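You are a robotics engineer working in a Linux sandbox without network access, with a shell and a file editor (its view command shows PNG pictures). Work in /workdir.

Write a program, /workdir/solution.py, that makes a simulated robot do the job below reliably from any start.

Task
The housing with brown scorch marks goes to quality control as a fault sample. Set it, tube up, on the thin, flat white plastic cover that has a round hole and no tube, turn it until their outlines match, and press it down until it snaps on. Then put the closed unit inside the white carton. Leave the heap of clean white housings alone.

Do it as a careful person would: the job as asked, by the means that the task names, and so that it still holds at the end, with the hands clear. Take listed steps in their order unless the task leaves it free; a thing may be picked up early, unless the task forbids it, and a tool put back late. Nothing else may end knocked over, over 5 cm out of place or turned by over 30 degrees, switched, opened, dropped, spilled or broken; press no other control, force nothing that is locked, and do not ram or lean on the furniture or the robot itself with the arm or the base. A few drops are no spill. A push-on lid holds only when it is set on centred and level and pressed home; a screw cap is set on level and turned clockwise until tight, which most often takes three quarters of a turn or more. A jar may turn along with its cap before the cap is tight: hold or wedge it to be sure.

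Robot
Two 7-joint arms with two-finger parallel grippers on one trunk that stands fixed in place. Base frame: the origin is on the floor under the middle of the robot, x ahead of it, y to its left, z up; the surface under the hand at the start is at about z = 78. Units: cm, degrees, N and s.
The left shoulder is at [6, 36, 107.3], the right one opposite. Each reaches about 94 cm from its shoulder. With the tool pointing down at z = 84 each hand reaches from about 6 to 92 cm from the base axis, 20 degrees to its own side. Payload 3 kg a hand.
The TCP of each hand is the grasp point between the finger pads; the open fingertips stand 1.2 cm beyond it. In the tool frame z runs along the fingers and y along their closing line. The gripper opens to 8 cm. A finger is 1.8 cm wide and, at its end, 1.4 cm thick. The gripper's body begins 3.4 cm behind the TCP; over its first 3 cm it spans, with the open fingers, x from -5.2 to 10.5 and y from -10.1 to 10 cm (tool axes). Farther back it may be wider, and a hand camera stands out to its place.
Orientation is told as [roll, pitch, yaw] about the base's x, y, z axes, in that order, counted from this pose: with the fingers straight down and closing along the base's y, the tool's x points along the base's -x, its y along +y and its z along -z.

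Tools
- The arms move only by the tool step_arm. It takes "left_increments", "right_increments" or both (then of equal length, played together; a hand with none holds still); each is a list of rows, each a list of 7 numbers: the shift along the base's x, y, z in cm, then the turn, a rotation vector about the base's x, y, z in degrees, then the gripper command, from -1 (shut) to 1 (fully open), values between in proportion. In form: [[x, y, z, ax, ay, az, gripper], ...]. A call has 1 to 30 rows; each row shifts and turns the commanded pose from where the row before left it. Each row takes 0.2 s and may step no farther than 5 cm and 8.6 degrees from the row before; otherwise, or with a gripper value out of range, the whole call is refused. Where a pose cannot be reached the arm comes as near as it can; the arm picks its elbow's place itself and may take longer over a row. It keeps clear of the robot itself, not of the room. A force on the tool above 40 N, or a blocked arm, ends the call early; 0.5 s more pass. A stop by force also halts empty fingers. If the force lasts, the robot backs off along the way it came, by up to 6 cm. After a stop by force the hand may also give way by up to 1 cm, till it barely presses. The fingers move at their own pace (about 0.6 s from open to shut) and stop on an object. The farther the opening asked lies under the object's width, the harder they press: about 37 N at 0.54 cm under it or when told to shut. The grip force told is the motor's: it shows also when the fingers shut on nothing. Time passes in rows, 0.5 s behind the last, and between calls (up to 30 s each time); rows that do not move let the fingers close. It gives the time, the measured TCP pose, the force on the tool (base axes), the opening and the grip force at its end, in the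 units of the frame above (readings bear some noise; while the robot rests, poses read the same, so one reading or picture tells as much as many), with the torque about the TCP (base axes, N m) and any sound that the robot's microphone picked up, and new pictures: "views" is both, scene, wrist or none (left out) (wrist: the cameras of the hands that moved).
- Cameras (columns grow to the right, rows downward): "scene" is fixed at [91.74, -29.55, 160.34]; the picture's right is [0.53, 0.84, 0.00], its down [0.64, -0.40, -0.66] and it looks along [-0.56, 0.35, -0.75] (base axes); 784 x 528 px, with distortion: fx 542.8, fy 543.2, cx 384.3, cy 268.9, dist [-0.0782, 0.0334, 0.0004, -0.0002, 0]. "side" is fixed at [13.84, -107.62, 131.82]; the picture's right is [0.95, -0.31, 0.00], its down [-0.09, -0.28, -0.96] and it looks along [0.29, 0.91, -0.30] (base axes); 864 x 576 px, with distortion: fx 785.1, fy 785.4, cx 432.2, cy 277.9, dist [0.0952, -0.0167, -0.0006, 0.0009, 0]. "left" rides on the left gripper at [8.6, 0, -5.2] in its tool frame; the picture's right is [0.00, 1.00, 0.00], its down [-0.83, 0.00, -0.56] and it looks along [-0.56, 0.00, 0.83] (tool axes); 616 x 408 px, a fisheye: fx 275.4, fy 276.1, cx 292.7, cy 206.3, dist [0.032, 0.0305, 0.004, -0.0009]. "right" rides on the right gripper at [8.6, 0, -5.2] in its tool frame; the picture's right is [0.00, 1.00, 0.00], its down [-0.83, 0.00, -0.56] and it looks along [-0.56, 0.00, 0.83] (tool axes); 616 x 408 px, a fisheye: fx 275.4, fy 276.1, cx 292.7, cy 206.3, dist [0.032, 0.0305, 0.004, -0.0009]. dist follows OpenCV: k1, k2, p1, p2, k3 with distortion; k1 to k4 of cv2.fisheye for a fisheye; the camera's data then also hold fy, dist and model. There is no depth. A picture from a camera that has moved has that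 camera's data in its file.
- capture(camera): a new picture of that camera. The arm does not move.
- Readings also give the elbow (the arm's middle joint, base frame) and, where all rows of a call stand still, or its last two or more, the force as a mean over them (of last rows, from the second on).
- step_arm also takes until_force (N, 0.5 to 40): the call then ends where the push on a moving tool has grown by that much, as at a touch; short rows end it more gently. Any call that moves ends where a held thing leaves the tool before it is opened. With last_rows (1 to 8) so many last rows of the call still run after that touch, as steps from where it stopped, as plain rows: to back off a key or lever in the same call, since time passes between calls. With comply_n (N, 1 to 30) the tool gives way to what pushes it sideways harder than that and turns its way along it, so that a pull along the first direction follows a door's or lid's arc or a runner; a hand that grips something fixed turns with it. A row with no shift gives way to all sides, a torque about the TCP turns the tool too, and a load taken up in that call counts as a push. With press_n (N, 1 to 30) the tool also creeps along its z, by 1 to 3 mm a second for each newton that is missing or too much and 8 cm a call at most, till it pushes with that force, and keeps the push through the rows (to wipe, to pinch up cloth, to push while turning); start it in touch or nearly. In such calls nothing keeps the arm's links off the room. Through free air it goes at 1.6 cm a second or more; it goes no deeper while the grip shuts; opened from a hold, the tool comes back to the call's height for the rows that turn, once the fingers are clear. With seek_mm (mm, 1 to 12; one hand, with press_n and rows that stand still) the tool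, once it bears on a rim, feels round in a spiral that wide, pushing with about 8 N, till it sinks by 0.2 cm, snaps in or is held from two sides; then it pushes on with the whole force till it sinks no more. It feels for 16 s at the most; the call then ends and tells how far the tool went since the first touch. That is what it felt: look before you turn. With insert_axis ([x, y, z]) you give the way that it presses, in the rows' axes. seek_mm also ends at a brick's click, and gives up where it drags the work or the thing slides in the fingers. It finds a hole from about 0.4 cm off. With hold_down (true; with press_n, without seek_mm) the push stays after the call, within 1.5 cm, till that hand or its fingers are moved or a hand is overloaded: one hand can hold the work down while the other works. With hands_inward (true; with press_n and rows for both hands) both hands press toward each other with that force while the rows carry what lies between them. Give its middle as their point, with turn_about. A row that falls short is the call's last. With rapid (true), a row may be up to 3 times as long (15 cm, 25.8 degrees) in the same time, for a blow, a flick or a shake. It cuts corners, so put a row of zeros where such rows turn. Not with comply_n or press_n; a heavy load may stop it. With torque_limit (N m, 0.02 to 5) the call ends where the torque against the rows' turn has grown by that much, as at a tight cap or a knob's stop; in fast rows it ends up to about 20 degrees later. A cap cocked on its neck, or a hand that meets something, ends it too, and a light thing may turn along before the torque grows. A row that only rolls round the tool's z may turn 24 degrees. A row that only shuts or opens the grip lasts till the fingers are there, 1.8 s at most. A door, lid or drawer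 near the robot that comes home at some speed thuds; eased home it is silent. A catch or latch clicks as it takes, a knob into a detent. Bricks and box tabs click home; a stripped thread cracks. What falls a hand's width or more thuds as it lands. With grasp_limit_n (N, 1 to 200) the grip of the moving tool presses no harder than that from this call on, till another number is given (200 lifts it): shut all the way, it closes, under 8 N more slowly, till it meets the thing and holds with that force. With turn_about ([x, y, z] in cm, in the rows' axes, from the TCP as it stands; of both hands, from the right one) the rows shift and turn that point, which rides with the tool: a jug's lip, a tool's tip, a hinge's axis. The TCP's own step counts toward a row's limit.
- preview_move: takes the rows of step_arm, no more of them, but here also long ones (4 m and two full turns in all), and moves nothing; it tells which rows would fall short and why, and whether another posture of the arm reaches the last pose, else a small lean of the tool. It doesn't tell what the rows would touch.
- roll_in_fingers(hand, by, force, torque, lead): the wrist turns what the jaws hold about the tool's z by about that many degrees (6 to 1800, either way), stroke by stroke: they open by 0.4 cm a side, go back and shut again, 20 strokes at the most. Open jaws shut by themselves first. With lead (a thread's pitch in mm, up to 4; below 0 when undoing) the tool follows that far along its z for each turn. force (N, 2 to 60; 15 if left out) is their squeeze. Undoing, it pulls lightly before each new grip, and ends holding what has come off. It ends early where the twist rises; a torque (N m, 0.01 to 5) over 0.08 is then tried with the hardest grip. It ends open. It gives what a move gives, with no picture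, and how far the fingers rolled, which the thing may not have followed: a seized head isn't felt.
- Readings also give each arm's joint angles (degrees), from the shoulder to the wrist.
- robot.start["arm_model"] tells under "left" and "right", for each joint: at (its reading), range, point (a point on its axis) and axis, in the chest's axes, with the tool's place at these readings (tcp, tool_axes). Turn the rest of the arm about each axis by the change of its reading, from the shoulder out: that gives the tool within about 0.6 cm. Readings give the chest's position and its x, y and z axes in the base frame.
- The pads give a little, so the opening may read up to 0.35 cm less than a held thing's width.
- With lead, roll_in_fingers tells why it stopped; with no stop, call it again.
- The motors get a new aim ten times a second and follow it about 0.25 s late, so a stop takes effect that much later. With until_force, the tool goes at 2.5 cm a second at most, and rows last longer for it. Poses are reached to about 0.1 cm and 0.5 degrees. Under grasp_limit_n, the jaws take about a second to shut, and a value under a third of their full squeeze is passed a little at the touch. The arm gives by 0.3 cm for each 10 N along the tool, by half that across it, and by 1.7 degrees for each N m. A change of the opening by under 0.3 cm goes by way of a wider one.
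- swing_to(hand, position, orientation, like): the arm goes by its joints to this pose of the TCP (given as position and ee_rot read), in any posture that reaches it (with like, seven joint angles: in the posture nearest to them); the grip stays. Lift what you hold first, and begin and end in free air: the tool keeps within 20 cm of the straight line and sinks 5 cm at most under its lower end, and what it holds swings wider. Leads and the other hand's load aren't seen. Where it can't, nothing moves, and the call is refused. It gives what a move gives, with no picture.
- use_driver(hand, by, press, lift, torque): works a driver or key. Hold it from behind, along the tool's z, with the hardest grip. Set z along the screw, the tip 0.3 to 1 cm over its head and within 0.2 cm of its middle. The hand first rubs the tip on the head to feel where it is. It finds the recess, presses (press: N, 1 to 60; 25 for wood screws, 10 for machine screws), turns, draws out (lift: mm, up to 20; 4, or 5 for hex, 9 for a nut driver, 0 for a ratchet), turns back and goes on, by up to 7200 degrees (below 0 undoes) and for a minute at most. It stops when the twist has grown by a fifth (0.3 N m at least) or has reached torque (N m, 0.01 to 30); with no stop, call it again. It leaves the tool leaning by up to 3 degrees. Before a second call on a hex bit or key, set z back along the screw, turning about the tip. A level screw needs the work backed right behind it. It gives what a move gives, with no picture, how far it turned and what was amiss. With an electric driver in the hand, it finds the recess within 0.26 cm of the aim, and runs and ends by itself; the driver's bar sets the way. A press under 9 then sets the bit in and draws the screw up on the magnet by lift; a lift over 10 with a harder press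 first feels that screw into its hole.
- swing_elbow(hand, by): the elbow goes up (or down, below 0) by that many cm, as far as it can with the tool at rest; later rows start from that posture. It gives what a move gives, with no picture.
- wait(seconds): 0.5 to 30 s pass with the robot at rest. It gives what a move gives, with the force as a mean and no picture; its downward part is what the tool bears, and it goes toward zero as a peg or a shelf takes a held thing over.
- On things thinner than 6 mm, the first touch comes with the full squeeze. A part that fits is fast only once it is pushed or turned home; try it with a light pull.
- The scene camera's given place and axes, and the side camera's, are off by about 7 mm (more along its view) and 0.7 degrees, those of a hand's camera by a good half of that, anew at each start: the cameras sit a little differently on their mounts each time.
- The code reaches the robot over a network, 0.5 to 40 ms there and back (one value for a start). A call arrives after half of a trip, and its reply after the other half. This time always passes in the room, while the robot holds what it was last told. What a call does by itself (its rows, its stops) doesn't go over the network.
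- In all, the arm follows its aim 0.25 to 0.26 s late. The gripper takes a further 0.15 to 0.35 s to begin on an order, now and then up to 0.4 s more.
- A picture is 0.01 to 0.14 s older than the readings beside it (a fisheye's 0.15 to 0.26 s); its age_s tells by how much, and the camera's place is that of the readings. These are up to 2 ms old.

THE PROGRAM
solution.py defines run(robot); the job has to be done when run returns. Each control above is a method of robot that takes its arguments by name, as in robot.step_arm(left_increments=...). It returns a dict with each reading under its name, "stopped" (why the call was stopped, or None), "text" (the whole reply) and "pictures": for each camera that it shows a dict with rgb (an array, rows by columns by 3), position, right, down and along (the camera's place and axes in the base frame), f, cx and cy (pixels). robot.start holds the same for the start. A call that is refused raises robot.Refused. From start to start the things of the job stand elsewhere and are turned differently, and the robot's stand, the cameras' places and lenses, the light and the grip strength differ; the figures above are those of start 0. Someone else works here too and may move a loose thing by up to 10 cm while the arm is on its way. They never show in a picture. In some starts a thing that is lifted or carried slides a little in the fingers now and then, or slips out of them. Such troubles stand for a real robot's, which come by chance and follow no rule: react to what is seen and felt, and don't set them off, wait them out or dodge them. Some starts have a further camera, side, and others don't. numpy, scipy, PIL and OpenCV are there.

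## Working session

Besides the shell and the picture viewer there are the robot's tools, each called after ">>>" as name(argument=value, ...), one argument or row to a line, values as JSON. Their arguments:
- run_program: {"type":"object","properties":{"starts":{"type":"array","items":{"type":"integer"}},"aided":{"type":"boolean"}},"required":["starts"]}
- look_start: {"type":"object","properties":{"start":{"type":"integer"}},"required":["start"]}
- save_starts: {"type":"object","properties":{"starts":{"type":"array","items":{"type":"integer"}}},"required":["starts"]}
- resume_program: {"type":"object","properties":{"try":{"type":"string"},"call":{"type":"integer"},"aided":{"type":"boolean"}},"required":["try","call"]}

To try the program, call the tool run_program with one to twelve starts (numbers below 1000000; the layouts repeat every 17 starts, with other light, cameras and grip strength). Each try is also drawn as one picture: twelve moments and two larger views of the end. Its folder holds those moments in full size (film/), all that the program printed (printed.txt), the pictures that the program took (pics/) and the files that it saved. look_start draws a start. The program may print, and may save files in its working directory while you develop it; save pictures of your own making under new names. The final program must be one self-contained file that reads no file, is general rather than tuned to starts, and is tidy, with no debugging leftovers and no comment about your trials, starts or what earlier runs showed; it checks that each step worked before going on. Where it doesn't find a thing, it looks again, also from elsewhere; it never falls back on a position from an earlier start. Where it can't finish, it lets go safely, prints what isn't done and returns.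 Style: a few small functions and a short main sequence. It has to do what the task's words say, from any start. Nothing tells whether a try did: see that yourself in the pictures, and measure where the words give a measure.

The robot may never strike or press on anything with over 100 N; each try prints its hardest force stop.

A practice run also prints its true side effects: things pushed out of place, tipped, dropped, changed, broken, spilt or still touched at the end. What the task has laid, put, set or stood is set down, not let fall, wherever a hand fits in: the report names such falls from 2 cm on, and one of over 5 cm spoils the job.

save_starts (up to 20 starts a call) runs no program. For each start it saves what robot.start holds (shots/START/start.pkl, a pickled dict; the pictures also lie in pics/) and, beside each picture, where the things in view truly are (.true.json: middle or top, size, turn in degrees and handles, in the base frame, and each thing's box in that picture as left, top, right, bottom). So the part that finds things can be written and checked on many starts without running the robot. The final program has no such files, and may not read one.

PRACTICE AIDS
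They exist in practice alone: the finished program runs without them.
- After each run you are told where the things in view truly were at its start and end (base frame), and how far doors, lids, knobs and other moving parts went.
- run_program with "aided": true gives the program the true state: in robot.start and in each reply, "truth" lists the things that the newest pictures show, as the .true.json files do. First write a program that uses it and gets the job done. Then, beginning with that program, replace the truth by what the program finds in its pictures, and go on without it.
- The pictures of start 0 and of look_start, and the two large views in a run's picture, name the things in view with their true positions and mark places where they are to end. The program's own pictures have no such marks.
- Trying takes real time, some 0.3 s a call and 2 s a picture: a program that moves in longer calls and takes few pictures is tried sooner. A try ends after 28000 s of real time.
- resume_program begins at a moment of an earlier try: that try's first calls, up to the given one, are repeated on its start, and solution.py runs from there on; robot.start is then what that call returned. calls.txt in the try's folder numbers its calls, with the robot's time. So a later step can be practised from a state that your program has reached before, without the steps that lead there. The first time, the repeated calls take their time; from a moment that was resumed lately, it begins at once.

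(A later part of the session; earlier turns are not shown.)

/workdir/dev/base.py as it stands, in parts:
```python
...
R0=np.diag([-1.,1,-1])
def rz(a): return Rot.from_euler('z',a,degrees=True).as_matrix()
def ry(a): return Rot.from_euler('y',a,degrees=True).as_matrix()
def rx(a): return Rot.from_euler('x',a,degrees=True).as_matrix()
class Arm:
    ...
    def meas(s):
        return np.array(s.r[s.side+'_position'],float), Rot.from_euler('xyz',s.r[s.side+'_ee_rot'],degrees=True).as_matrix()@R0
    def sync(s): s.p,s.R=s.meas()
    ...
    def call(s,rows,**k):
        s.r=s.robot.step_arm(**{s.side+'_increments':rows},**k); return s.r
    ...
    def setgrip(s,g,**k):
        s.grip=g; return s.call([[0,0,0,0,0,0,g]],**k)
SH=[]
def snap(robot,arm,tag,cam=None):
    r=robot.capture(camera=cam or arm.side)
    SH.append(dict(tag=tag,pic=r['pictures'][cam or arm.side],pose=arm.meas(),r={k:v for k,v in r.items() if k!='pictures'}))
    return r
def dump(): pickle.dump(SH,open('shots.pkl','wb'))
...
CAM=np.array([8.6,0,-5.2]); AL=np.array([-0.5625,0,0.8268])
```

View /tmp/r.png

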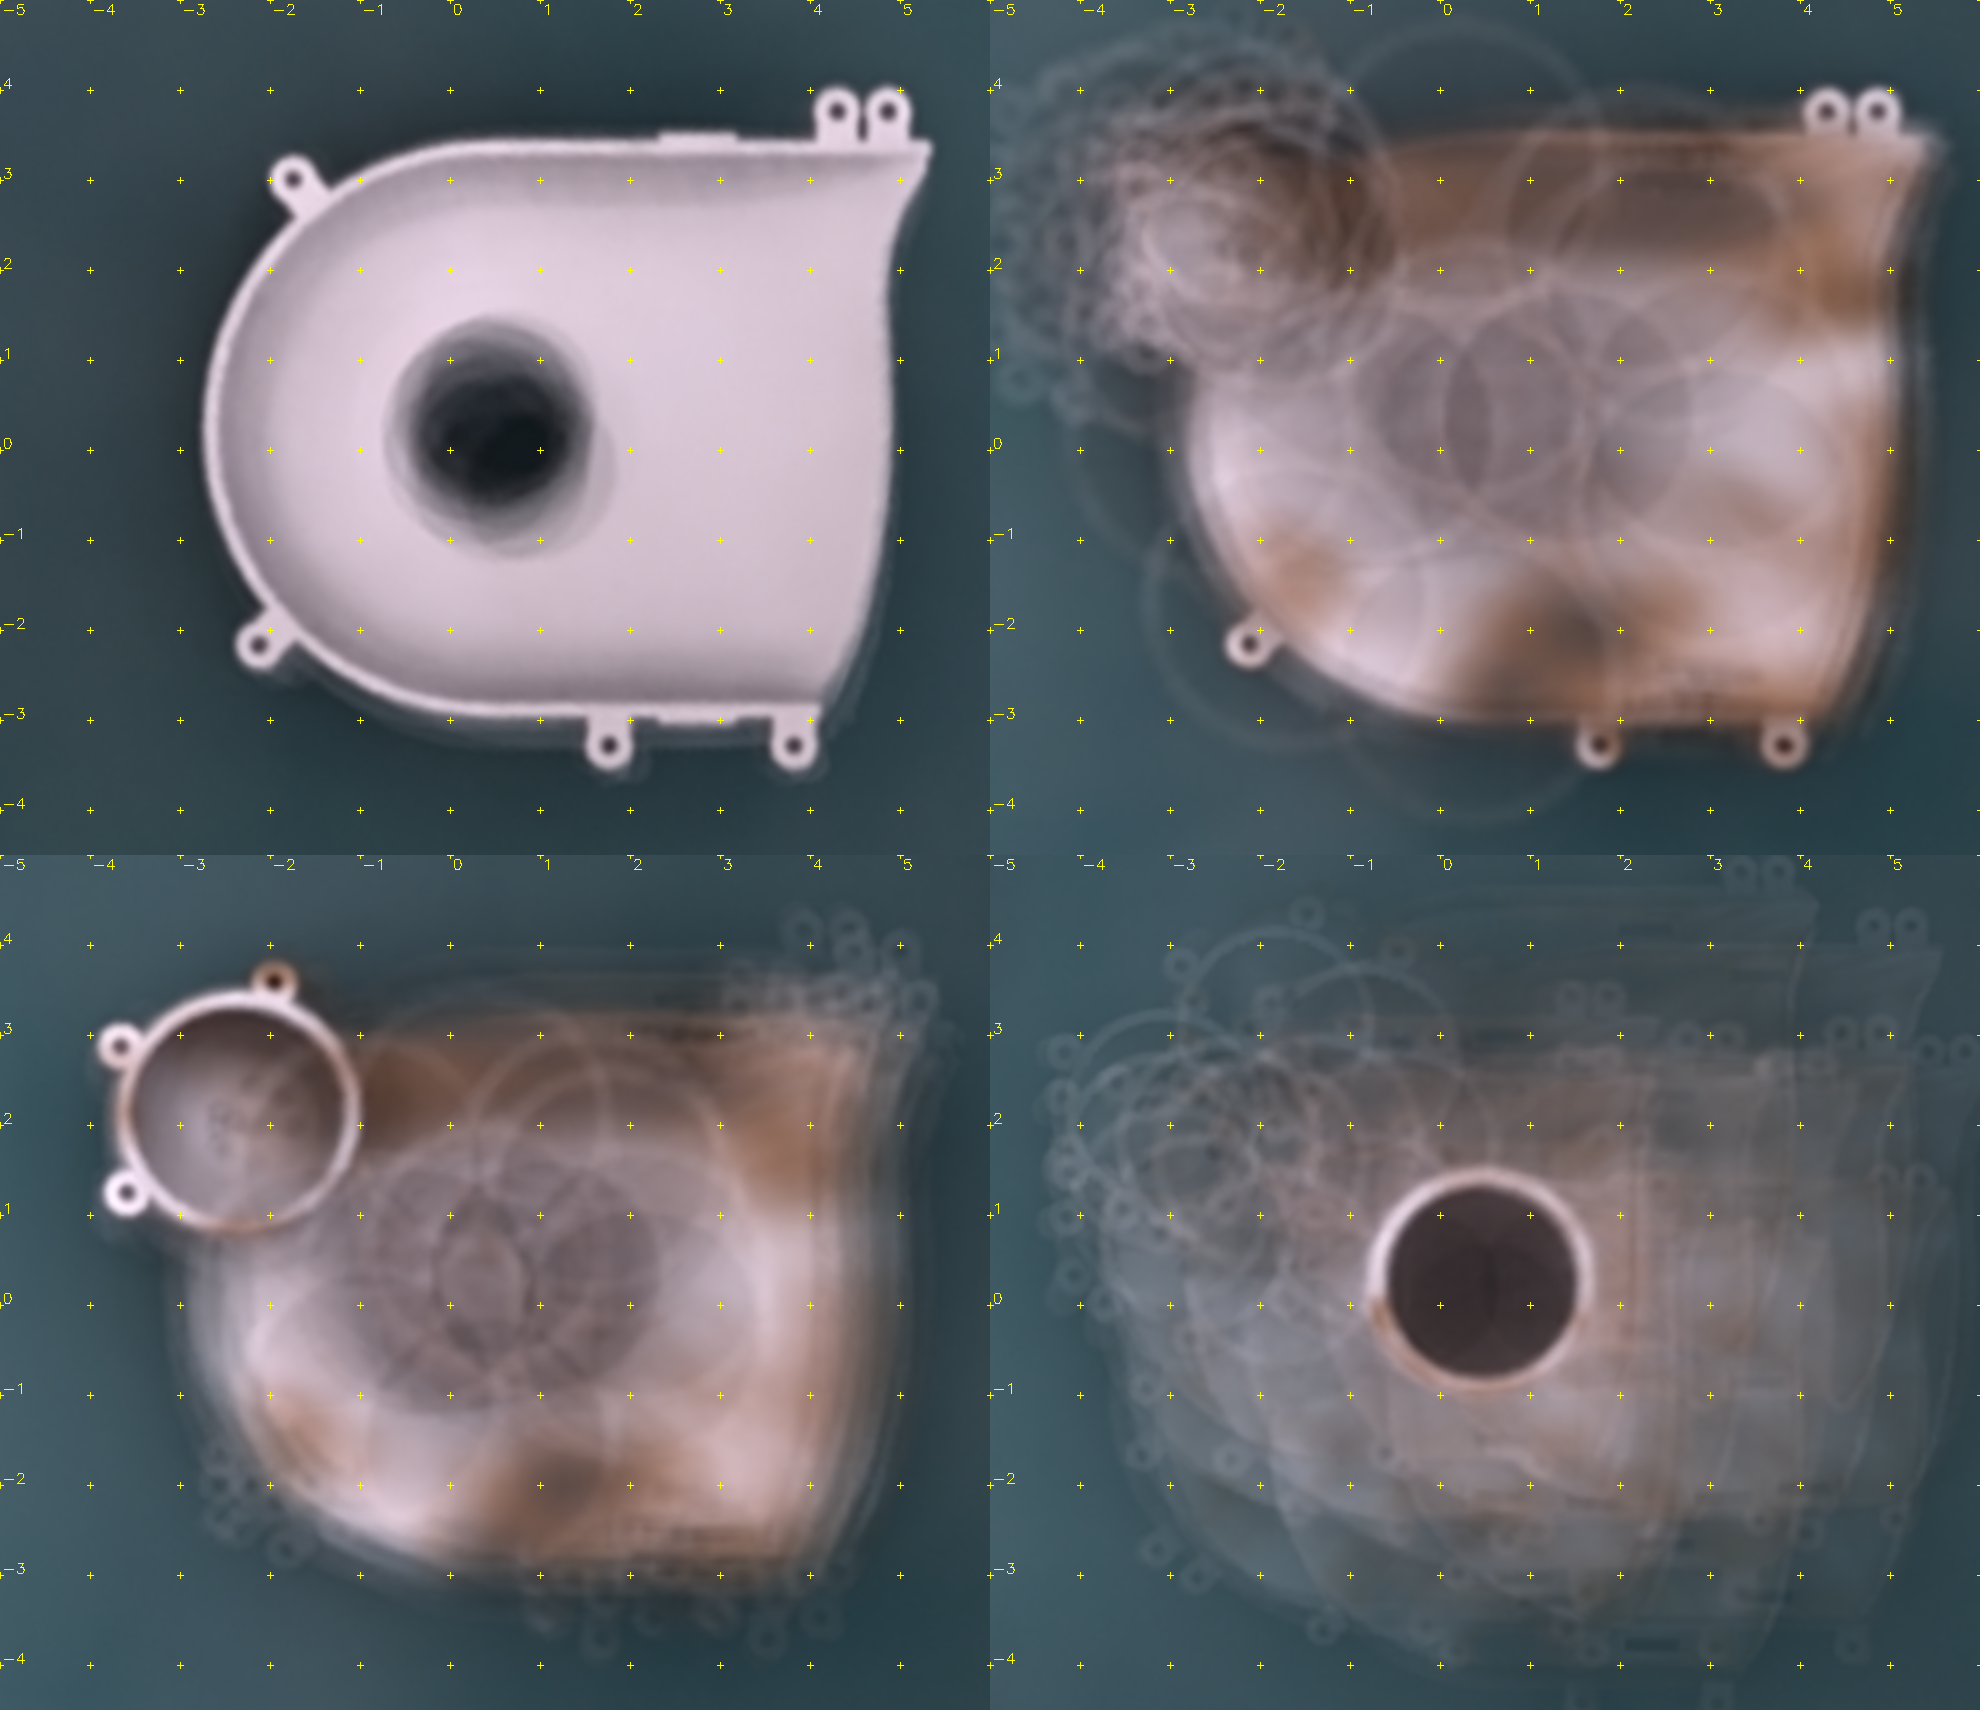

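```bash
cd /workdir; cat > dev/e3.py <<'EOF'
def T(R,t):
    M=np.eye(4); M[:3,:3]=R; M[:3,3]=t; return M
def show(tag,r):
    extra=[l for l in r['text'].split('\n') if not any(l.startswith(k) for k in ('left','right_','chest','time','right joints'))]
    print(tag,r['right_position'],r['right_ee_rot'],'F',r['right_wrist_force'],'T',r['right_torque'],r['right_finger_gap'],r['right_grip_force'],r['stopped'],extra)
def tru(r):
    print([(t['name'][:9],t['centre'],t['yaw'],t['tilt']) for t in r['truth'] if t['name'] in('plastic cover','scorched housing')])
def run(robot):
    A=Arm(robot,'right')
    H=T(rz(-90),[67.995,-5.01,78.0])
    Rc=Rot.from_euler('xyz',[-8.475,-9.698,12.11],degrees=True).as_matrix()
    C=T(Rc,np.array([51.956,-20.339,79.651])+Rc@[.46,.245,0])
    G=T(R0,[0,0,2.8])
    def go(M,**k): return A.go(M[:3,3],M[:3,:3],**k)
    def up(z): return T(np.eye(3),[0,0,z])
    print(robot.preview_move(right_increments=[[30,20,-30,0,0,0,1],[0,0,0,0,0,-170,1]]))
    A.setgrip(0.2)
    go(H@up(6)@G); go(H@G,step=1.5); show('at',A.r)
    go(T(A.R,A.p)); robot.wait(seconds=.5); snap(robot,A,'pre')
    A.setgrip(-1); show('grip',A.r); snap(robot,A,'grip')
    go(H@up(5)@G,step=1.5); robot.wait(seconds=.5); show('up',A.r); tru(snap(robot,A,'up'))
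    go(C@up(8)@G);robot.wait(seconds=.5); snap(robot,A,'h8')
    go(C@up(4)@G);robot.wait(seconds=.5); snap(robot,A,'h4')
    go(C@up(1)@G);robot.wait(seconds=.5); tru(snap(robot,A,'h1'))
    for z in np.arange(.6,-1.2,-.1):
        go(C@up(z)@G); show(f'{z:.1f}',A.r)
        if abs(z*10)%3<.1 or A.r['stopped']: tru(snap(robot,A,f'z{z:.1f}'))
        if A.r['stopped']: break
    go(C@up(3)@G,step=.5); robot.wait(seconds=.5); show('lift',A.r); tru(snap(robot,A,'lift')); snap(robot,A,'side','side')
    dump()
EOF
cat dev/base.py dev/e3.py > solution.py
```

```text
(no output)
```

>>> run_program(
  starts=[0],
  aided=true,
)

```text
start 0: the program ran to its end; ended at 36 s after 46 calls; force stops 0; side effects: housing is still touched; picture: runs/005_start0/film.png
truly, at the start (base frame, cm): plastic cover middle [53.3, -19.9, 78.9], turned 12.0 degrees; white carton middle [50.3, 16.2, 82.6], turned -9.0 degrees; carton top flap middle [51.9, 28.0, 89.7], turned to -6.0 degrees (shut 90.0, open -6.0); pin dish middle [75.0, 10.0, 78.7], turned -90.0 degrees; scorched housing middle [68.0, -5.3, 79.7], turned -90.0 degrees; carton side flap middle [35.2, 7.6, 82.1], turned to 14.0 degrees (shut 90.0, open 14.0); carton end flap middle [35.9, 17.6, 79.1], turned to 11.0 degrees (shut 90.0, open 12.0); plastic housing middle [86.8, 14.9, 79.7], turned -81.0 degrees; plastic housing middle [89.9, 23.2, 80.2], turned -56.0 degrees; plastic housing middle [92.5, 14.2, 81.8], turned 3.0 degrees; plastic housing middle [90.5, 6.5, 79.7], turned 30.0 degrees; bench scale tare button middle [75.4, 45.5, 79.9], slid to -0.0 (shut 0.0, open 0.2); plastic housing middle [92.3, 29.5, 79.7], turned -150.0 degrees
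truly, at the end (base frame, cm): plastic cover middle [52.7, -19.6, 81.3], turned 13.0 degrees; white carton middle [50.3, 16.2, 82.6], turned -9.0 degrees; scorched housing middle [51.7, -19.4, 83.9], turned 12.0 degrees; carton top flap middle [51.9, 28.0, 89.7], turned to -6.0 degrees (shut 90.0, open -6.0); carton side flap middle [35.2, 7.6, 82.1], turned to 14.0 degrees (shut 90.0, open 14.0); pin dish middle [75.0, 10.0, 78.7], turned -90.0 degrees; carton end flap middle [35.9, 17.6, 79.1], turned to 11.0 degrees (shut 90.0, open 12.0); plastic housing middle [86.8, 14.9, 79.7], turned -81.0 degrees; plastic housing middle [89.9, 23.2, 80.2], turned -56.0 degrees; plastic housing middle [92.5, 14.2, 81.8], turned 3.0 degrees; plastic housing middle [90.5, 6.5, 79.7], turned 30.0 degrees; black pawl middle [88.5, -41.7, 78.6], turned -159.0 degrees; bench scale tare button middle [75.4, 45.5, 79.9], slid to -0.0 (shut 0.0, open 0.2); black pawl middle [88.5, -42.9, 78.4], turned -79.0 degrees; plastic housing middle [92.3, 29.5, 79.7], turned -150.0 degrees; black pawl middle [87.8, -44.3, 78.2], turned -14.0 degrees
truly, parts that move: carton top flap turns from 90 (shut) to -6 (open) degrees: -6 at the start, -6 to -6 on the way, -6 at the end; carton side flap turns from 90 (shut) to 14 (open) degrees: 14 at the start, 14 to 14 on the way, 14 at the end; carton end flap turns from 90 (shut) to 12 (open) degrees: 11 at the start, 11 to 11 on the way, 11 at the end; bench scale tare button slides from 0 (shut) to 2 (open) mm: -0 at the start, -0 to -0 on the way, -0 at the end; press ram slides from -1 (shut) to 47 (open) mm: -0 at the start, -0 to -0 on the way, -0 at the end
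 0.4] T [0.0, -0.02, 0.03] 2.51 36.9 None []
[('plastic c', [53.3, -19.9, 78.9], 12.0, 13), ('scorched ', [52.4, -19.7, 82.4], 12.0, 13)]
0.5 [51.87, -19.69, 83.08] [-8.5, -9.8, 11.9] F [0.1, -0.3, 0.1] T [0.02, 0.04, 0.02] 2.51 36.8 None []
0.4 [51.88, -19.67, 82.96] [-8.5, -9.8, 11.9] F [0.5, 0.1, 0.2] T [-0.02, 0.01, 0.02] 2.51 36.5 None []
0.3 [51.77, -19.62, 82.76] [-8.5, -9.8, 11.9] F [-0.3, -0.6, 0.1] T [0.01, 0.0, 0.02] 2.51 37.2 None []
[('plastic c', [53.3, -19.9, 78.9], 12.0, 13), ('scorched ', [52.3, -19.6, 81.9], 12.0, 13)]
0.2 [51.8, -19.77, 82.66] [-8.5, -9.8, 11.9] F [0.2, -0.1, -0.8] T [-0.01, 0.0, -0.03] 2.51 36.8 None []
0.1 [51.87, -19.66, 82.53] [-8.5, -9.8, 11.9] F [0.3, 0.3, -0.3] T [-0.01, 0.04, 0.01] 2.51 37.0 None []
0.0 [51.87, -19.67, 82.53] [-8.5, -9.8, 11.9] F [0.8, 0.6, -1.2] T [0.0, -0.01, -0.01] 2.51 37.0 None []
[('plastic c', [53.3, -19.9, 78.9], 12.0, 13), ('scorched ', [52.4, -19.7, 81.7], 12.0, 13)]
-0.1 [51.87, -19.68, 82.36] [-8.5, -9.8, 11.9] F [-0.5, 0.3, -0.7] T [-0.03, 0.01, 0.0] 2.51 37.6 None []
-0.2 [51.75, -19.76, 82.31] [-8.6, -9.7, 11.9] F [-1.8, 0.2, 2.0] T [-0.06, 0.03, -0.03] 2.51 37.4 None ['heard: snap']
-0.3 [51.89, -19.82, 82.31] [-8.5, -9.7, 11.9] F [-0.9, 1.1, 2.2] T [-0.05, 0.01, 0.0] 2.51 37.3 None []
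-0.4 [51.93, -19.78, 82.3] [-8.7, -9.7, 11.9] F [-2.1, -1.0, 4.1] T [-0.08, 0.03, -0.05] 2.51 37.5 None []
-0.5 [51.93, -19.74, 82.29] [-8.7, -9.9, 11.9] F [0.9, -2.0, 6.7] T [-0.13, -0.01, 0.02] 2.51 37.0 None []
-0.6 [51.96, -19.7, 82.28] [-8.7, -9.9, 11.9] F [-0.8, -1.2, 11.0] T [-0.13, 0.04, -0.02] 2.51 37.2 None []
go [ 51.95 -19.78  81.74] stopped None [0.54 0.28]
-0.7 [52.02, -19.67, 82.26] [-8.6, -9.8, 11.9] F [-4.4, -1.8, 14.5] T [-0.07, 0.09, -0.02] 2.51 37.0 None []
go [ 51.97 -19.79  81.64] stopped None [0.62 0.49]
-0.8 [52.07, -19.66, 82.24] [-8.3, -10.1, 12.3] F [-3.4, -0.6, 24.9] T [-0.12, 0.04, -0.06] 2.51 36.8 None []
-0.9 [52.14, -19.69, 81.79] [-8.4, -10.1, 11.9] F [-0.7, 0.2, 29.0] T [0.18, -0.01, 0.04] 2.55 37.1 None []
-1.0 [52.15, -19.68, 81.77] [-8.4, -10.1, 11.9] F [0.0, -0.3, 33.9] T [0.01, -0.04, 0.0] 2.5 37.1 None []
-1.1 [52.18, -19.71, 81.61] [-8.4, -10.2, 11.9] F [-3.4, -1.6, 36.2] T [-0.04, 0.02, 0.01] 2.51 37.3 None []
go [ 51.23 -19.37  85.35] stopped None [1.2  0.65]
lift [51.16, -19.51, 84.16] [-8.6, -9.1, 11.9] F [-1.1, -0.6, -0.1] T [-0.02, 0.02, -0.03] 2.5 36.9 None []
[('plastic c', [52.7, -19.6, 81.3], 13.0, 13), ('scorched ', [51.7, -19.4, 83.9], 12.0, 13)]
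```

```bash
cd /workdir; head -8 runs/005_start0/printed.txt | cut -c1-900; python3 -c "
import pickle,cv2,numpy as np
S=pickle.load(open('runs/005_start0/shots.pkl','rb'))
print([s['tag'] for s in S])
tiles=[]
for s in S:
    if s['tag'] in ('pre','grip','up','h8','h4','h1','z0.0','z-0.6','lift'):
        t=s['pic']['rgb'][:,:,::-1].copy(); cv2.putText(t,s['tag'],(5,20),0,0.6,(0,255,255),1); tiles.append(t)
while len(tiles)<9: tiles.append(tiles[0]*0)
cv2.imwrite('/tmp/a.png',np.vstack([np.hstack(tiles[i:i+3]) for i in range(0,9,3)]))
"
```

```text
{'stopped': None, 'text': 'right hand would fall short: row 1, 2 (row 1: the arm is stretched; short by 6.7 cm and 0.0 degrees; no clear posture reaches the last pose from here)', 'right hand would fall short': 'row 1, 2 (row 1: the arm is stretched; short by 6.7 cm and 0.0 degrees; no clear posture reaches the last pose from here)', 'truth': [{'name': 'plastic cover', 'centre': [53.3, -19.9, 78.9], 'size': [8.1, 7.6, 1.9], 'yaw': 12.0, 'tilt': 13, 'foot_top_z': [76.7, 81.0]}, {'name': 'white carton', 'centre': [50.3, 16.2, 82.6], 'size': [20.5, 23.5, 9.2], 'yaw': -9.0, 'tilt': 0, 'foot_top_z': [78.0, 87.2]}, {'name': 'carton top flap', 'centre': [51.9, 28.0, 89.7], 'moves': 'turns', 'axis': [0.99, -0.15, 0.0], 'pivot': [52.0, 27.8, 87.2], 'now': -6.0, 'shut_open': [90.0, -6.0]}, {'name': 'pin dish', 'centre': [75.0, 10.0, 78.7], 'size': [8.5, 6.2, 1.4], 'yaw': -90.0, 'tilt': 0, 'foot_to
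at [68.18, -4.89, 80.72] [-0.1, 0.2, -90.0] F [-0.1, -0.8, -0.4] T [0.01, 0.02, -0.02] 4.81 0.1 None []
grip [68.18, -4.9, 80.73] [-0.1, 0.2, -90.0] F [-0.3, -0.5, 0.6] T [-0.03, 0.01, 0.02] 2.51 36.7 None []
up [67.98, -5.07, 85.76] [-0.1, 0.2, -90.0] F [0.5, 0.2, -0.9] T [-0.02, 0.01, 0.03] 2.51 37.2 None []
[('plastic c', [53.3, -19.9, 78.9], 12.0, 13), ('scorched ', [68.0, -5.5, 84.8], -90.0, 1)]
[('plastic c', [53.3, -19.9, 78.9], 12.0, 13), ('scorched ', [52.3, -19.7, 82.6], 12.0, 13)]
0.6 [51.85, -19.7, 83.22] [-8.5, -9.8, 11.9] F [-0.5, 0.6, 0.4] T [0.0, -0.02, 0.03] 2.51 36.9 None []
[('plastic c', [53.3, -19.9, 78.9], 12.0, 13), ('scorched ', [52.4, -19.7, 82.4], 12.0, 13)]
['pre', 'grip', 'up', 'h8', 'h4', 'h1', 'z0.6', 'z0.3', 'z0.0', 'lift', 'side']
```

View /tmp/a.png

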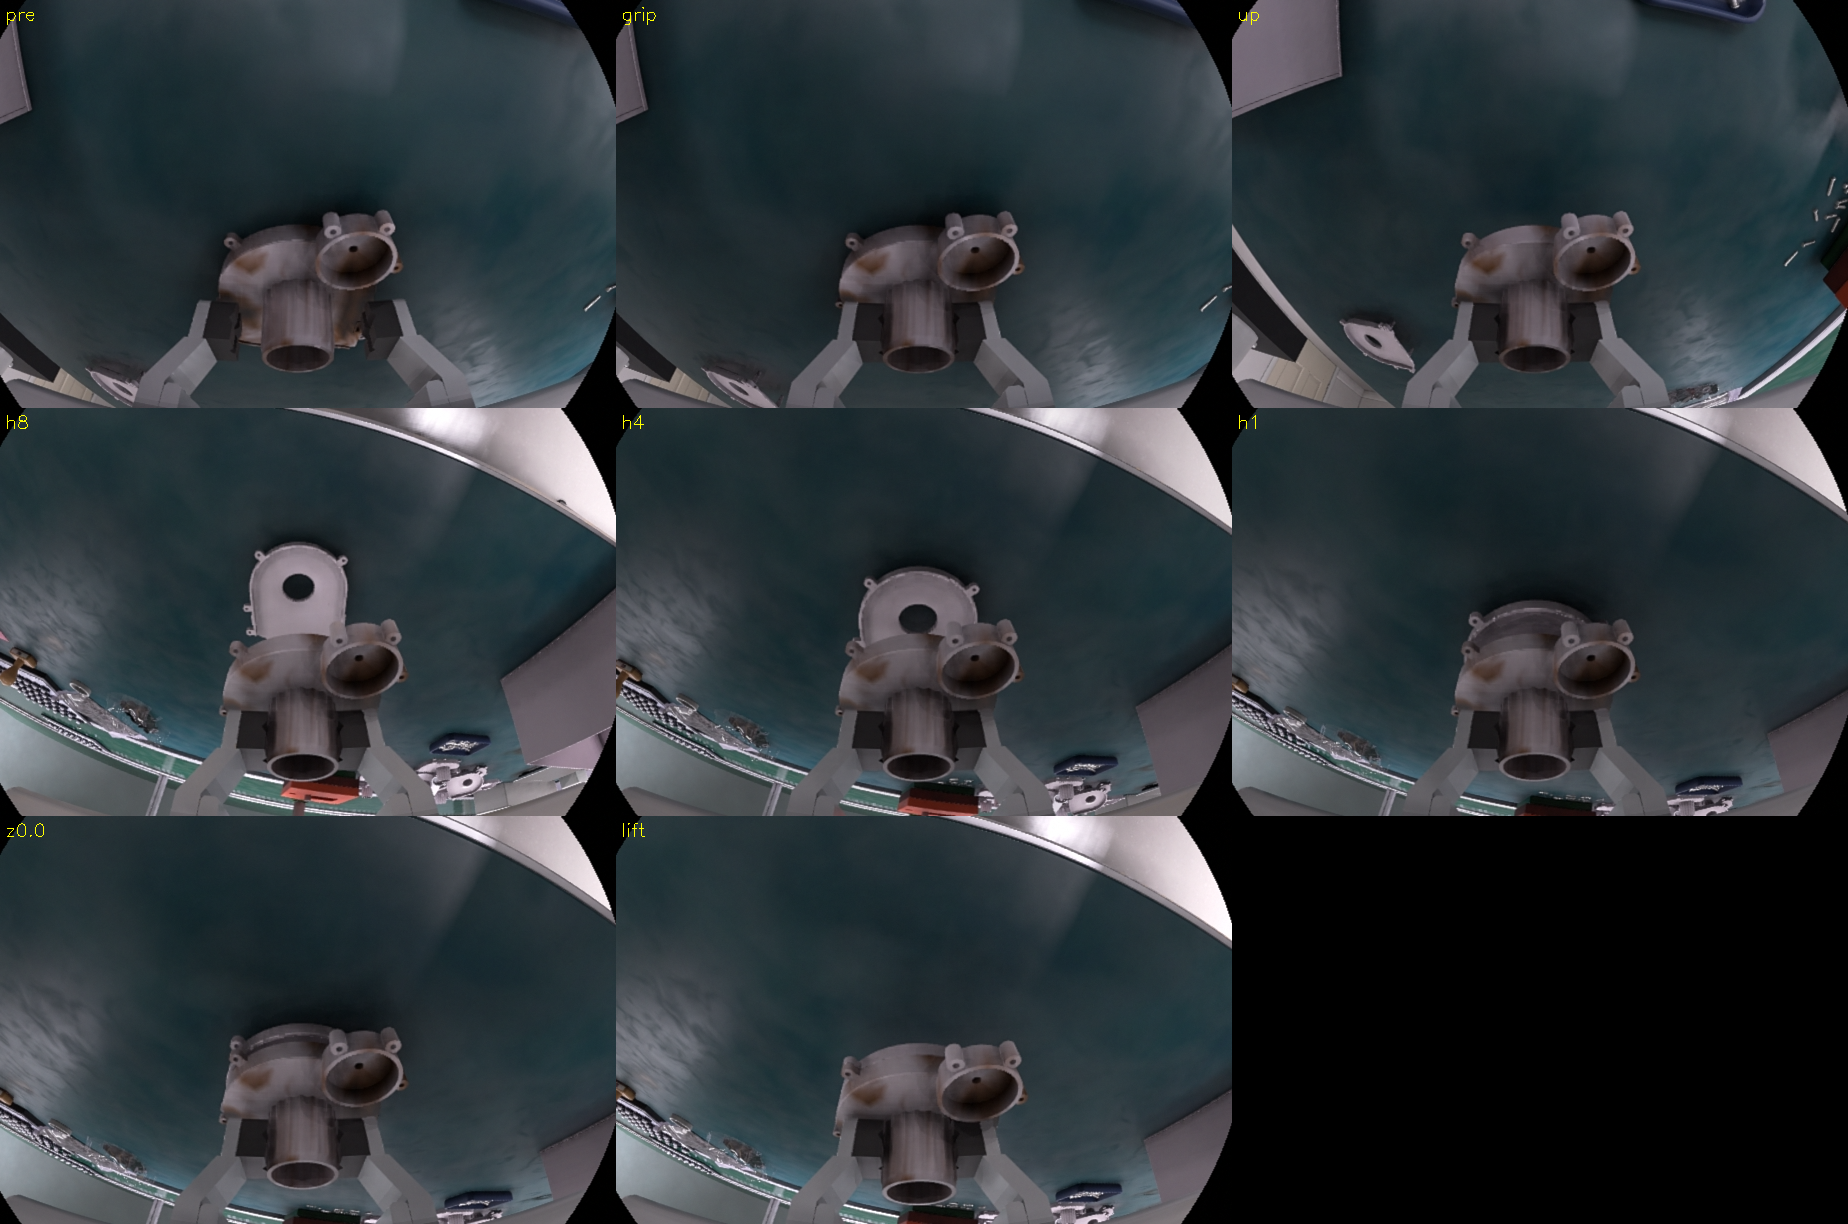

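```bash
cd /workdir; cat runs/005_start0/calls.txt | head -16; python3 - <<'EOF'
s=open('dev/e3.py').read()
head=s[:s.index("    print(robot.preview_move")]
body='''
    import json
    A.grip=-1; M=H@up(5)@G; A.p,A.R=M[:3,3],M[:3,:3]
    go(C@up(4)@G)
    for off in OFFS:
        D=T(rz(off[2])@rx(off[3])@ry(off[4]),[off[0],off[1],0])
        M=C@up(1.2)@D@G
        go(M); p,R=A.meas(); 
        n=C[:3,2]
        t0=A.r['time_s']
        A.call([[*map(float,-0.15*n),0,0,0,-1]]*14,until_force=12)
        p,R=A.meas()
        print(off,'rel',np.round((np.linalg.inv(C)@T(R,p)@np.linalg.inv(G))[:3,3],2),round(A.r['time_s']-t0,1))
        show('  press',A.r); done='snap' in A.r['text']
        A.call([[0,0,0,0,0,0,-1]]*3); show('  still',A.r)
        A.sync(); M=C@up(1.5)@D@G; go(M); print('   err after',np.round(A.meas()[0]-M[:3,3],2))
        tru(robot.capture(camera='scene'))
        if done: break
'''
open('dev/e4.py','w').write(head+body)
EOF
(cat dev/base.py dev/e4.py; echo "OFFS=[(.9,0,0,0,0),(0,.7,0,0,0),(-.55,0,0,0,0),(0,-.45,0,0,0),(.35,0,0,0,0),(0,.28,0,0,0),(-.2,0,0,0,0),(0,0,0,0,0)]") > solution.py
```

```text
1 0.1 s preview_move
2 1.2 s step_arm
3 4.2 s step_arm
4 5.7 s step_arm
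5 6.4 s step_arm
6 7.4 s wait
7 7.5 s capture
8 9.1 s step_arm
9 9.1 s capture
10 10.5 s step_arm
11 11.5 s wait
12 11.5 s capture
13 14.7 s step_arm
14 15.7 s wait
15 15.8 s capture
16 16.7 s step_arm
```

>>> resume_program(
  try="005_start0",
  call=12,
  aided=true,
)

```text
start 0: the program ran to its end; ended at 54 s after 36 calls; force stops 0; side effects: housing is still touched; picture: runs/006_start0/film.png
truly, at the start (base frame, cm): plastic cover middle [53.3, -19.9, 78.9], turned 12.0 degrees; white carton middle [50.3, 16.2, 82.6], turned -9.0 degrees; carton top flap middle [51.9, 28.0, 89.7], turned to -6.0 degrees (shut 90.0, open -6.0); pin dish middle [75.0, 10.0, 78.7], turned -90.0 degrees; scorched housing middle [68.0, -5.3, 79.7], turned -90.0 degrees; carton side flap middle [35.2, 7.6, 82.1], turned to 14.0 degrees (shut 90.0, open 14.0); carton end flap middle [35.9, 17.6, 79.1], turned to 11.0 degrees (shut 90.0, open 12.0); plastic housing middle [86.8, 14.9, 79.7], turned -81.0 degrees; plastic housing middle [89.9, 23.2, 80.2], turned -56.0 degrees; plastic housing middle [92.5, 14.2, 81.8], turned 3.0 degrees; plastic housing middle [90.5, 6.5, 79.7], turned 30.0 degrees; bench scale tare button middle [75.4, 45.5, 79.9], slid to -0.0 (shut 0.0, open 0.2); plastic housing middle [92.3, 29.5, 79.7], turned -150.0 degrees
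truly, at the end (base frame, cm): plastic cover middle [52.9, -19.9, 80.3], turned 12.0 degrees; white carton middle [50.3, 16.2, 82.6], turned -9.0 degrees; scorched housing middle [51.8, -19.7, 82.8], turned 12.0 degrees; carton top flap middle [51.9, 28.0, 89.7], turned to -6.0 degrees (shut 90.0, open -6.0); carton side flap middle [35.2, 7.6, 82.1], turned to 14.0 degrees (shut 90.0, open 14.0); pin dish middle [75.0, 10.0, 78.7], turned -90.0 degrees; carton end flap middle [35.9, 17.6, 79.1], turned to 11.0 degrees (shut 90.0, open 12.0); plastic housing middle [86.8, 14.9, 79.7], turned -81.0 degrees; plastic housing middle [89.9, 23.2, 80.2], turned -56.0 degrees; plastic housing middle [92.5, 14.2, 81.8], turned 3.0 degrees; plastic housing middle [90.5, 6.5, 79.7], turned 30.0 degrees; black pawl middle [88.5, -41.7, 78.6], turned -159.0 degrees; bench scale tare button middle [75.4, 45.5, 79.9], slid to -0.0 (shut 0.0, open 0.2); black pawl middle [88.5, -42.9, 78.4], turned -79.0 degrees; black pawl middle [87.8, -44.3, 78.2], turned -14.0 degrees; plastic housing middle [92.3, 29.5, 79.7], turned -150.0 degrees
truly, parts that move: carton top flap turns from 90 (shut) to -6 (open) degrees: -6 at the start, -6 to -6 on the way, -6 at the end; carton side flap turns from 90 (shut) to 14 (open) degrees: 14 at the start, 14 to 14 on the way, 14 at the end; carton end flap turns from 90 (shut) to 12 (open) degrees: 11 at the start, 11 to 11 on the way, 11 at the end; bench scale tare button slides from 0 (shut) to 2 (open) mm: -0 at the start, -0 to -0 on the way, -0 at the end; press ram slides from -1 (shut) to 47 (open) mm: -0 at the start, -0 to -0 on the way, -0 at the end
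tool changed by as much as was asked; the commanded pose now lies on the row's line, as far along as the tool got"]
  still [52.06, -20.2, 82.42] [-8.6, -9.6, 12.4] F [-0.7, 0.2, 0.6] T [0.06, 0.0, -0.01] 2.49 37.2 None []
   err after [ 0.07 -0.08 -0.  ]
[('plastic c', [53.5, -20.0, 78.9], 12.0, 13), ('scorched ', [52.2, -20.1, 83.0], 12.0, 13)]
(0.35, 0, 0, 0, 0) rel [ 0.34 -0.06 -0.12] 3.3
  press [52.17, -19.7, 82.37] [-8.5, -9.8, 11.9] F [-0.3, -0.7, 1.1] T [0.02, -0.02, -0.01] 2.49 37.1 stopped in row 14 (right hand): the force on the tool changed by as much as was asked; the commanded pose now lies on the row's line, as far along as the tool got ["stopped in row 14 (right hand): the force on the tool changed by as much as was asked; the commanded pose now lies on the row's line, as far along as the tool got"]
  still [52.04, -19.72, 82.33] [-8.5, -9.8, 11.9] F [1.0, 0.4, 2.2] T [0.04, 0.0, 0.01] 2.49 37.5 None []
   err after [ 0.01  0.05 -0.11]
[('plastic c', [53.5, -20.0, 78.9], 12.0, 13), ('scorched ', [52.4, -19.5, 82.9], 12.0, 13)]
(0, 0.28, 0, 0, 0) rel [ 0.02  0.35 -0.12] 3.2
  press [51.79, -19.37, 82.26] [-8.5, -9.7, 11.9] F [-0.5, 0.3, 0.1] T [0.04, 0.04, 0.02] 2.49 36.9 stopped in row 13 (right hand): the force on the tool changed by as much as was asked; the commanded pose now lies on the row's line, as far along as the tool got ["stopped in row 13 (right hand): the force on the tool changed by as much as was asked; the commanded pose now lies on the row's line, as far along as the tool got"]
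  still [51.74, -19.45, 82.25] [-8.5, -9.7, 11.9] F [0.3, 0.3, 0.7] T [-0.03, 0.04, -0.02] 2.49 36.5 None []
   err after [ 0.03 -0.06  0.05]
[('plastic c', [53.5, -20.0, 78.9], 12.0, 13), ('scorched ', [52.1, -19.3, 83.0], 12.0, 13)]
(-0.2, 0, 0, 0, 0) rel [ 0.01 -0.04 -0.11] 2.9
  press [51.84, -19.75, 82.32] [-8.5, -9.8, 12.4] F [-0.6, 0.0, 0.9] T [-0.03, 0.02, 0.04] 2.49 36.6 stopped in row 12 (right hand): the force on the tool changed by as much as was asked; the commanded pose now lies on the row's line, as far along as the tool got ['heard: snap', "stopped in row 12 (right hand): the force on the tool changed by as much as was asked; the commanded pose now lies on the row's line, as far along as the tool got"]
  still [51.79, -19.71, 82.32] [-8.6, -9.8, 12.4] F [0.9, -0.6, 2.5] T [-0.05, -0.04, 0.0] 2.49 36.9 None []
   err after [-0.05 -0.05 -0.1 ]
[('plastic c', [52.9, -19.9, 80.3], 12.0, 13), ('scorched ', [51.8, -19.7, 82.8], 12.0, 13)]
```

```bash
cd /workdir; cat > dev/e5.py <<'EOF'
def run(robot):
    A=Arm(robot,'right'); L=Arm(robot,'left')
    truth={t['name']:t for t in robot.start['truth']}
    for c in ('left','right','scene'):
        SH.append(dict(tag='start_'+c,pic=robot.start['pictures'][c],pose=(L if c=='left' else A).meas(),r={'truth':robot.start['truth']}))
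    R=ry(22)@R0
    L.go(np.array([52,27,123])-R@CAM,R); A.go(np.array([58,-20,123])-R@CAM,R); robot.wait(seconds=.5)
    for arm,tag,cam in ((L,'survey_left',None),(A,'survey_right',None),(A,'survey_scene','scene')):
        r=snap(robot,arm,tag,cam)
        truth.update({t['name']:t for t in r['truth']})
    print(L.r['left_joint angles'],A.r['right_joint angles'])
    pin=truth.get('bench scale tare button')
    h=truth.get('scorched housing')
    c=np.array(truth['plastic cover']['centre'])
    todo=[('cover',c,[(0,0,19)])]
    if h: todo.append(('housing',np.array(h['centre']),[(0,0,21),(-45,0,21),(45,0,21)]))
    for nm,o,views in todo:
        for yaw,pitch,d in views:
            R=rz(yaw)@ry(pitch)@R0
            al=np.array([-np.sin(np.radians(22)),0,np.cos(np.radians(22))])
            A.go(o-R@(al*d+CAM),R); A.r=robot.wait(seconds=.5)
            snap(robot,A,f'{nm}_{yaw}_{pitch}')
    dump()
EOF
cat dev/base.py dev/e5.py > solution.py
```

```text
(no output)
```

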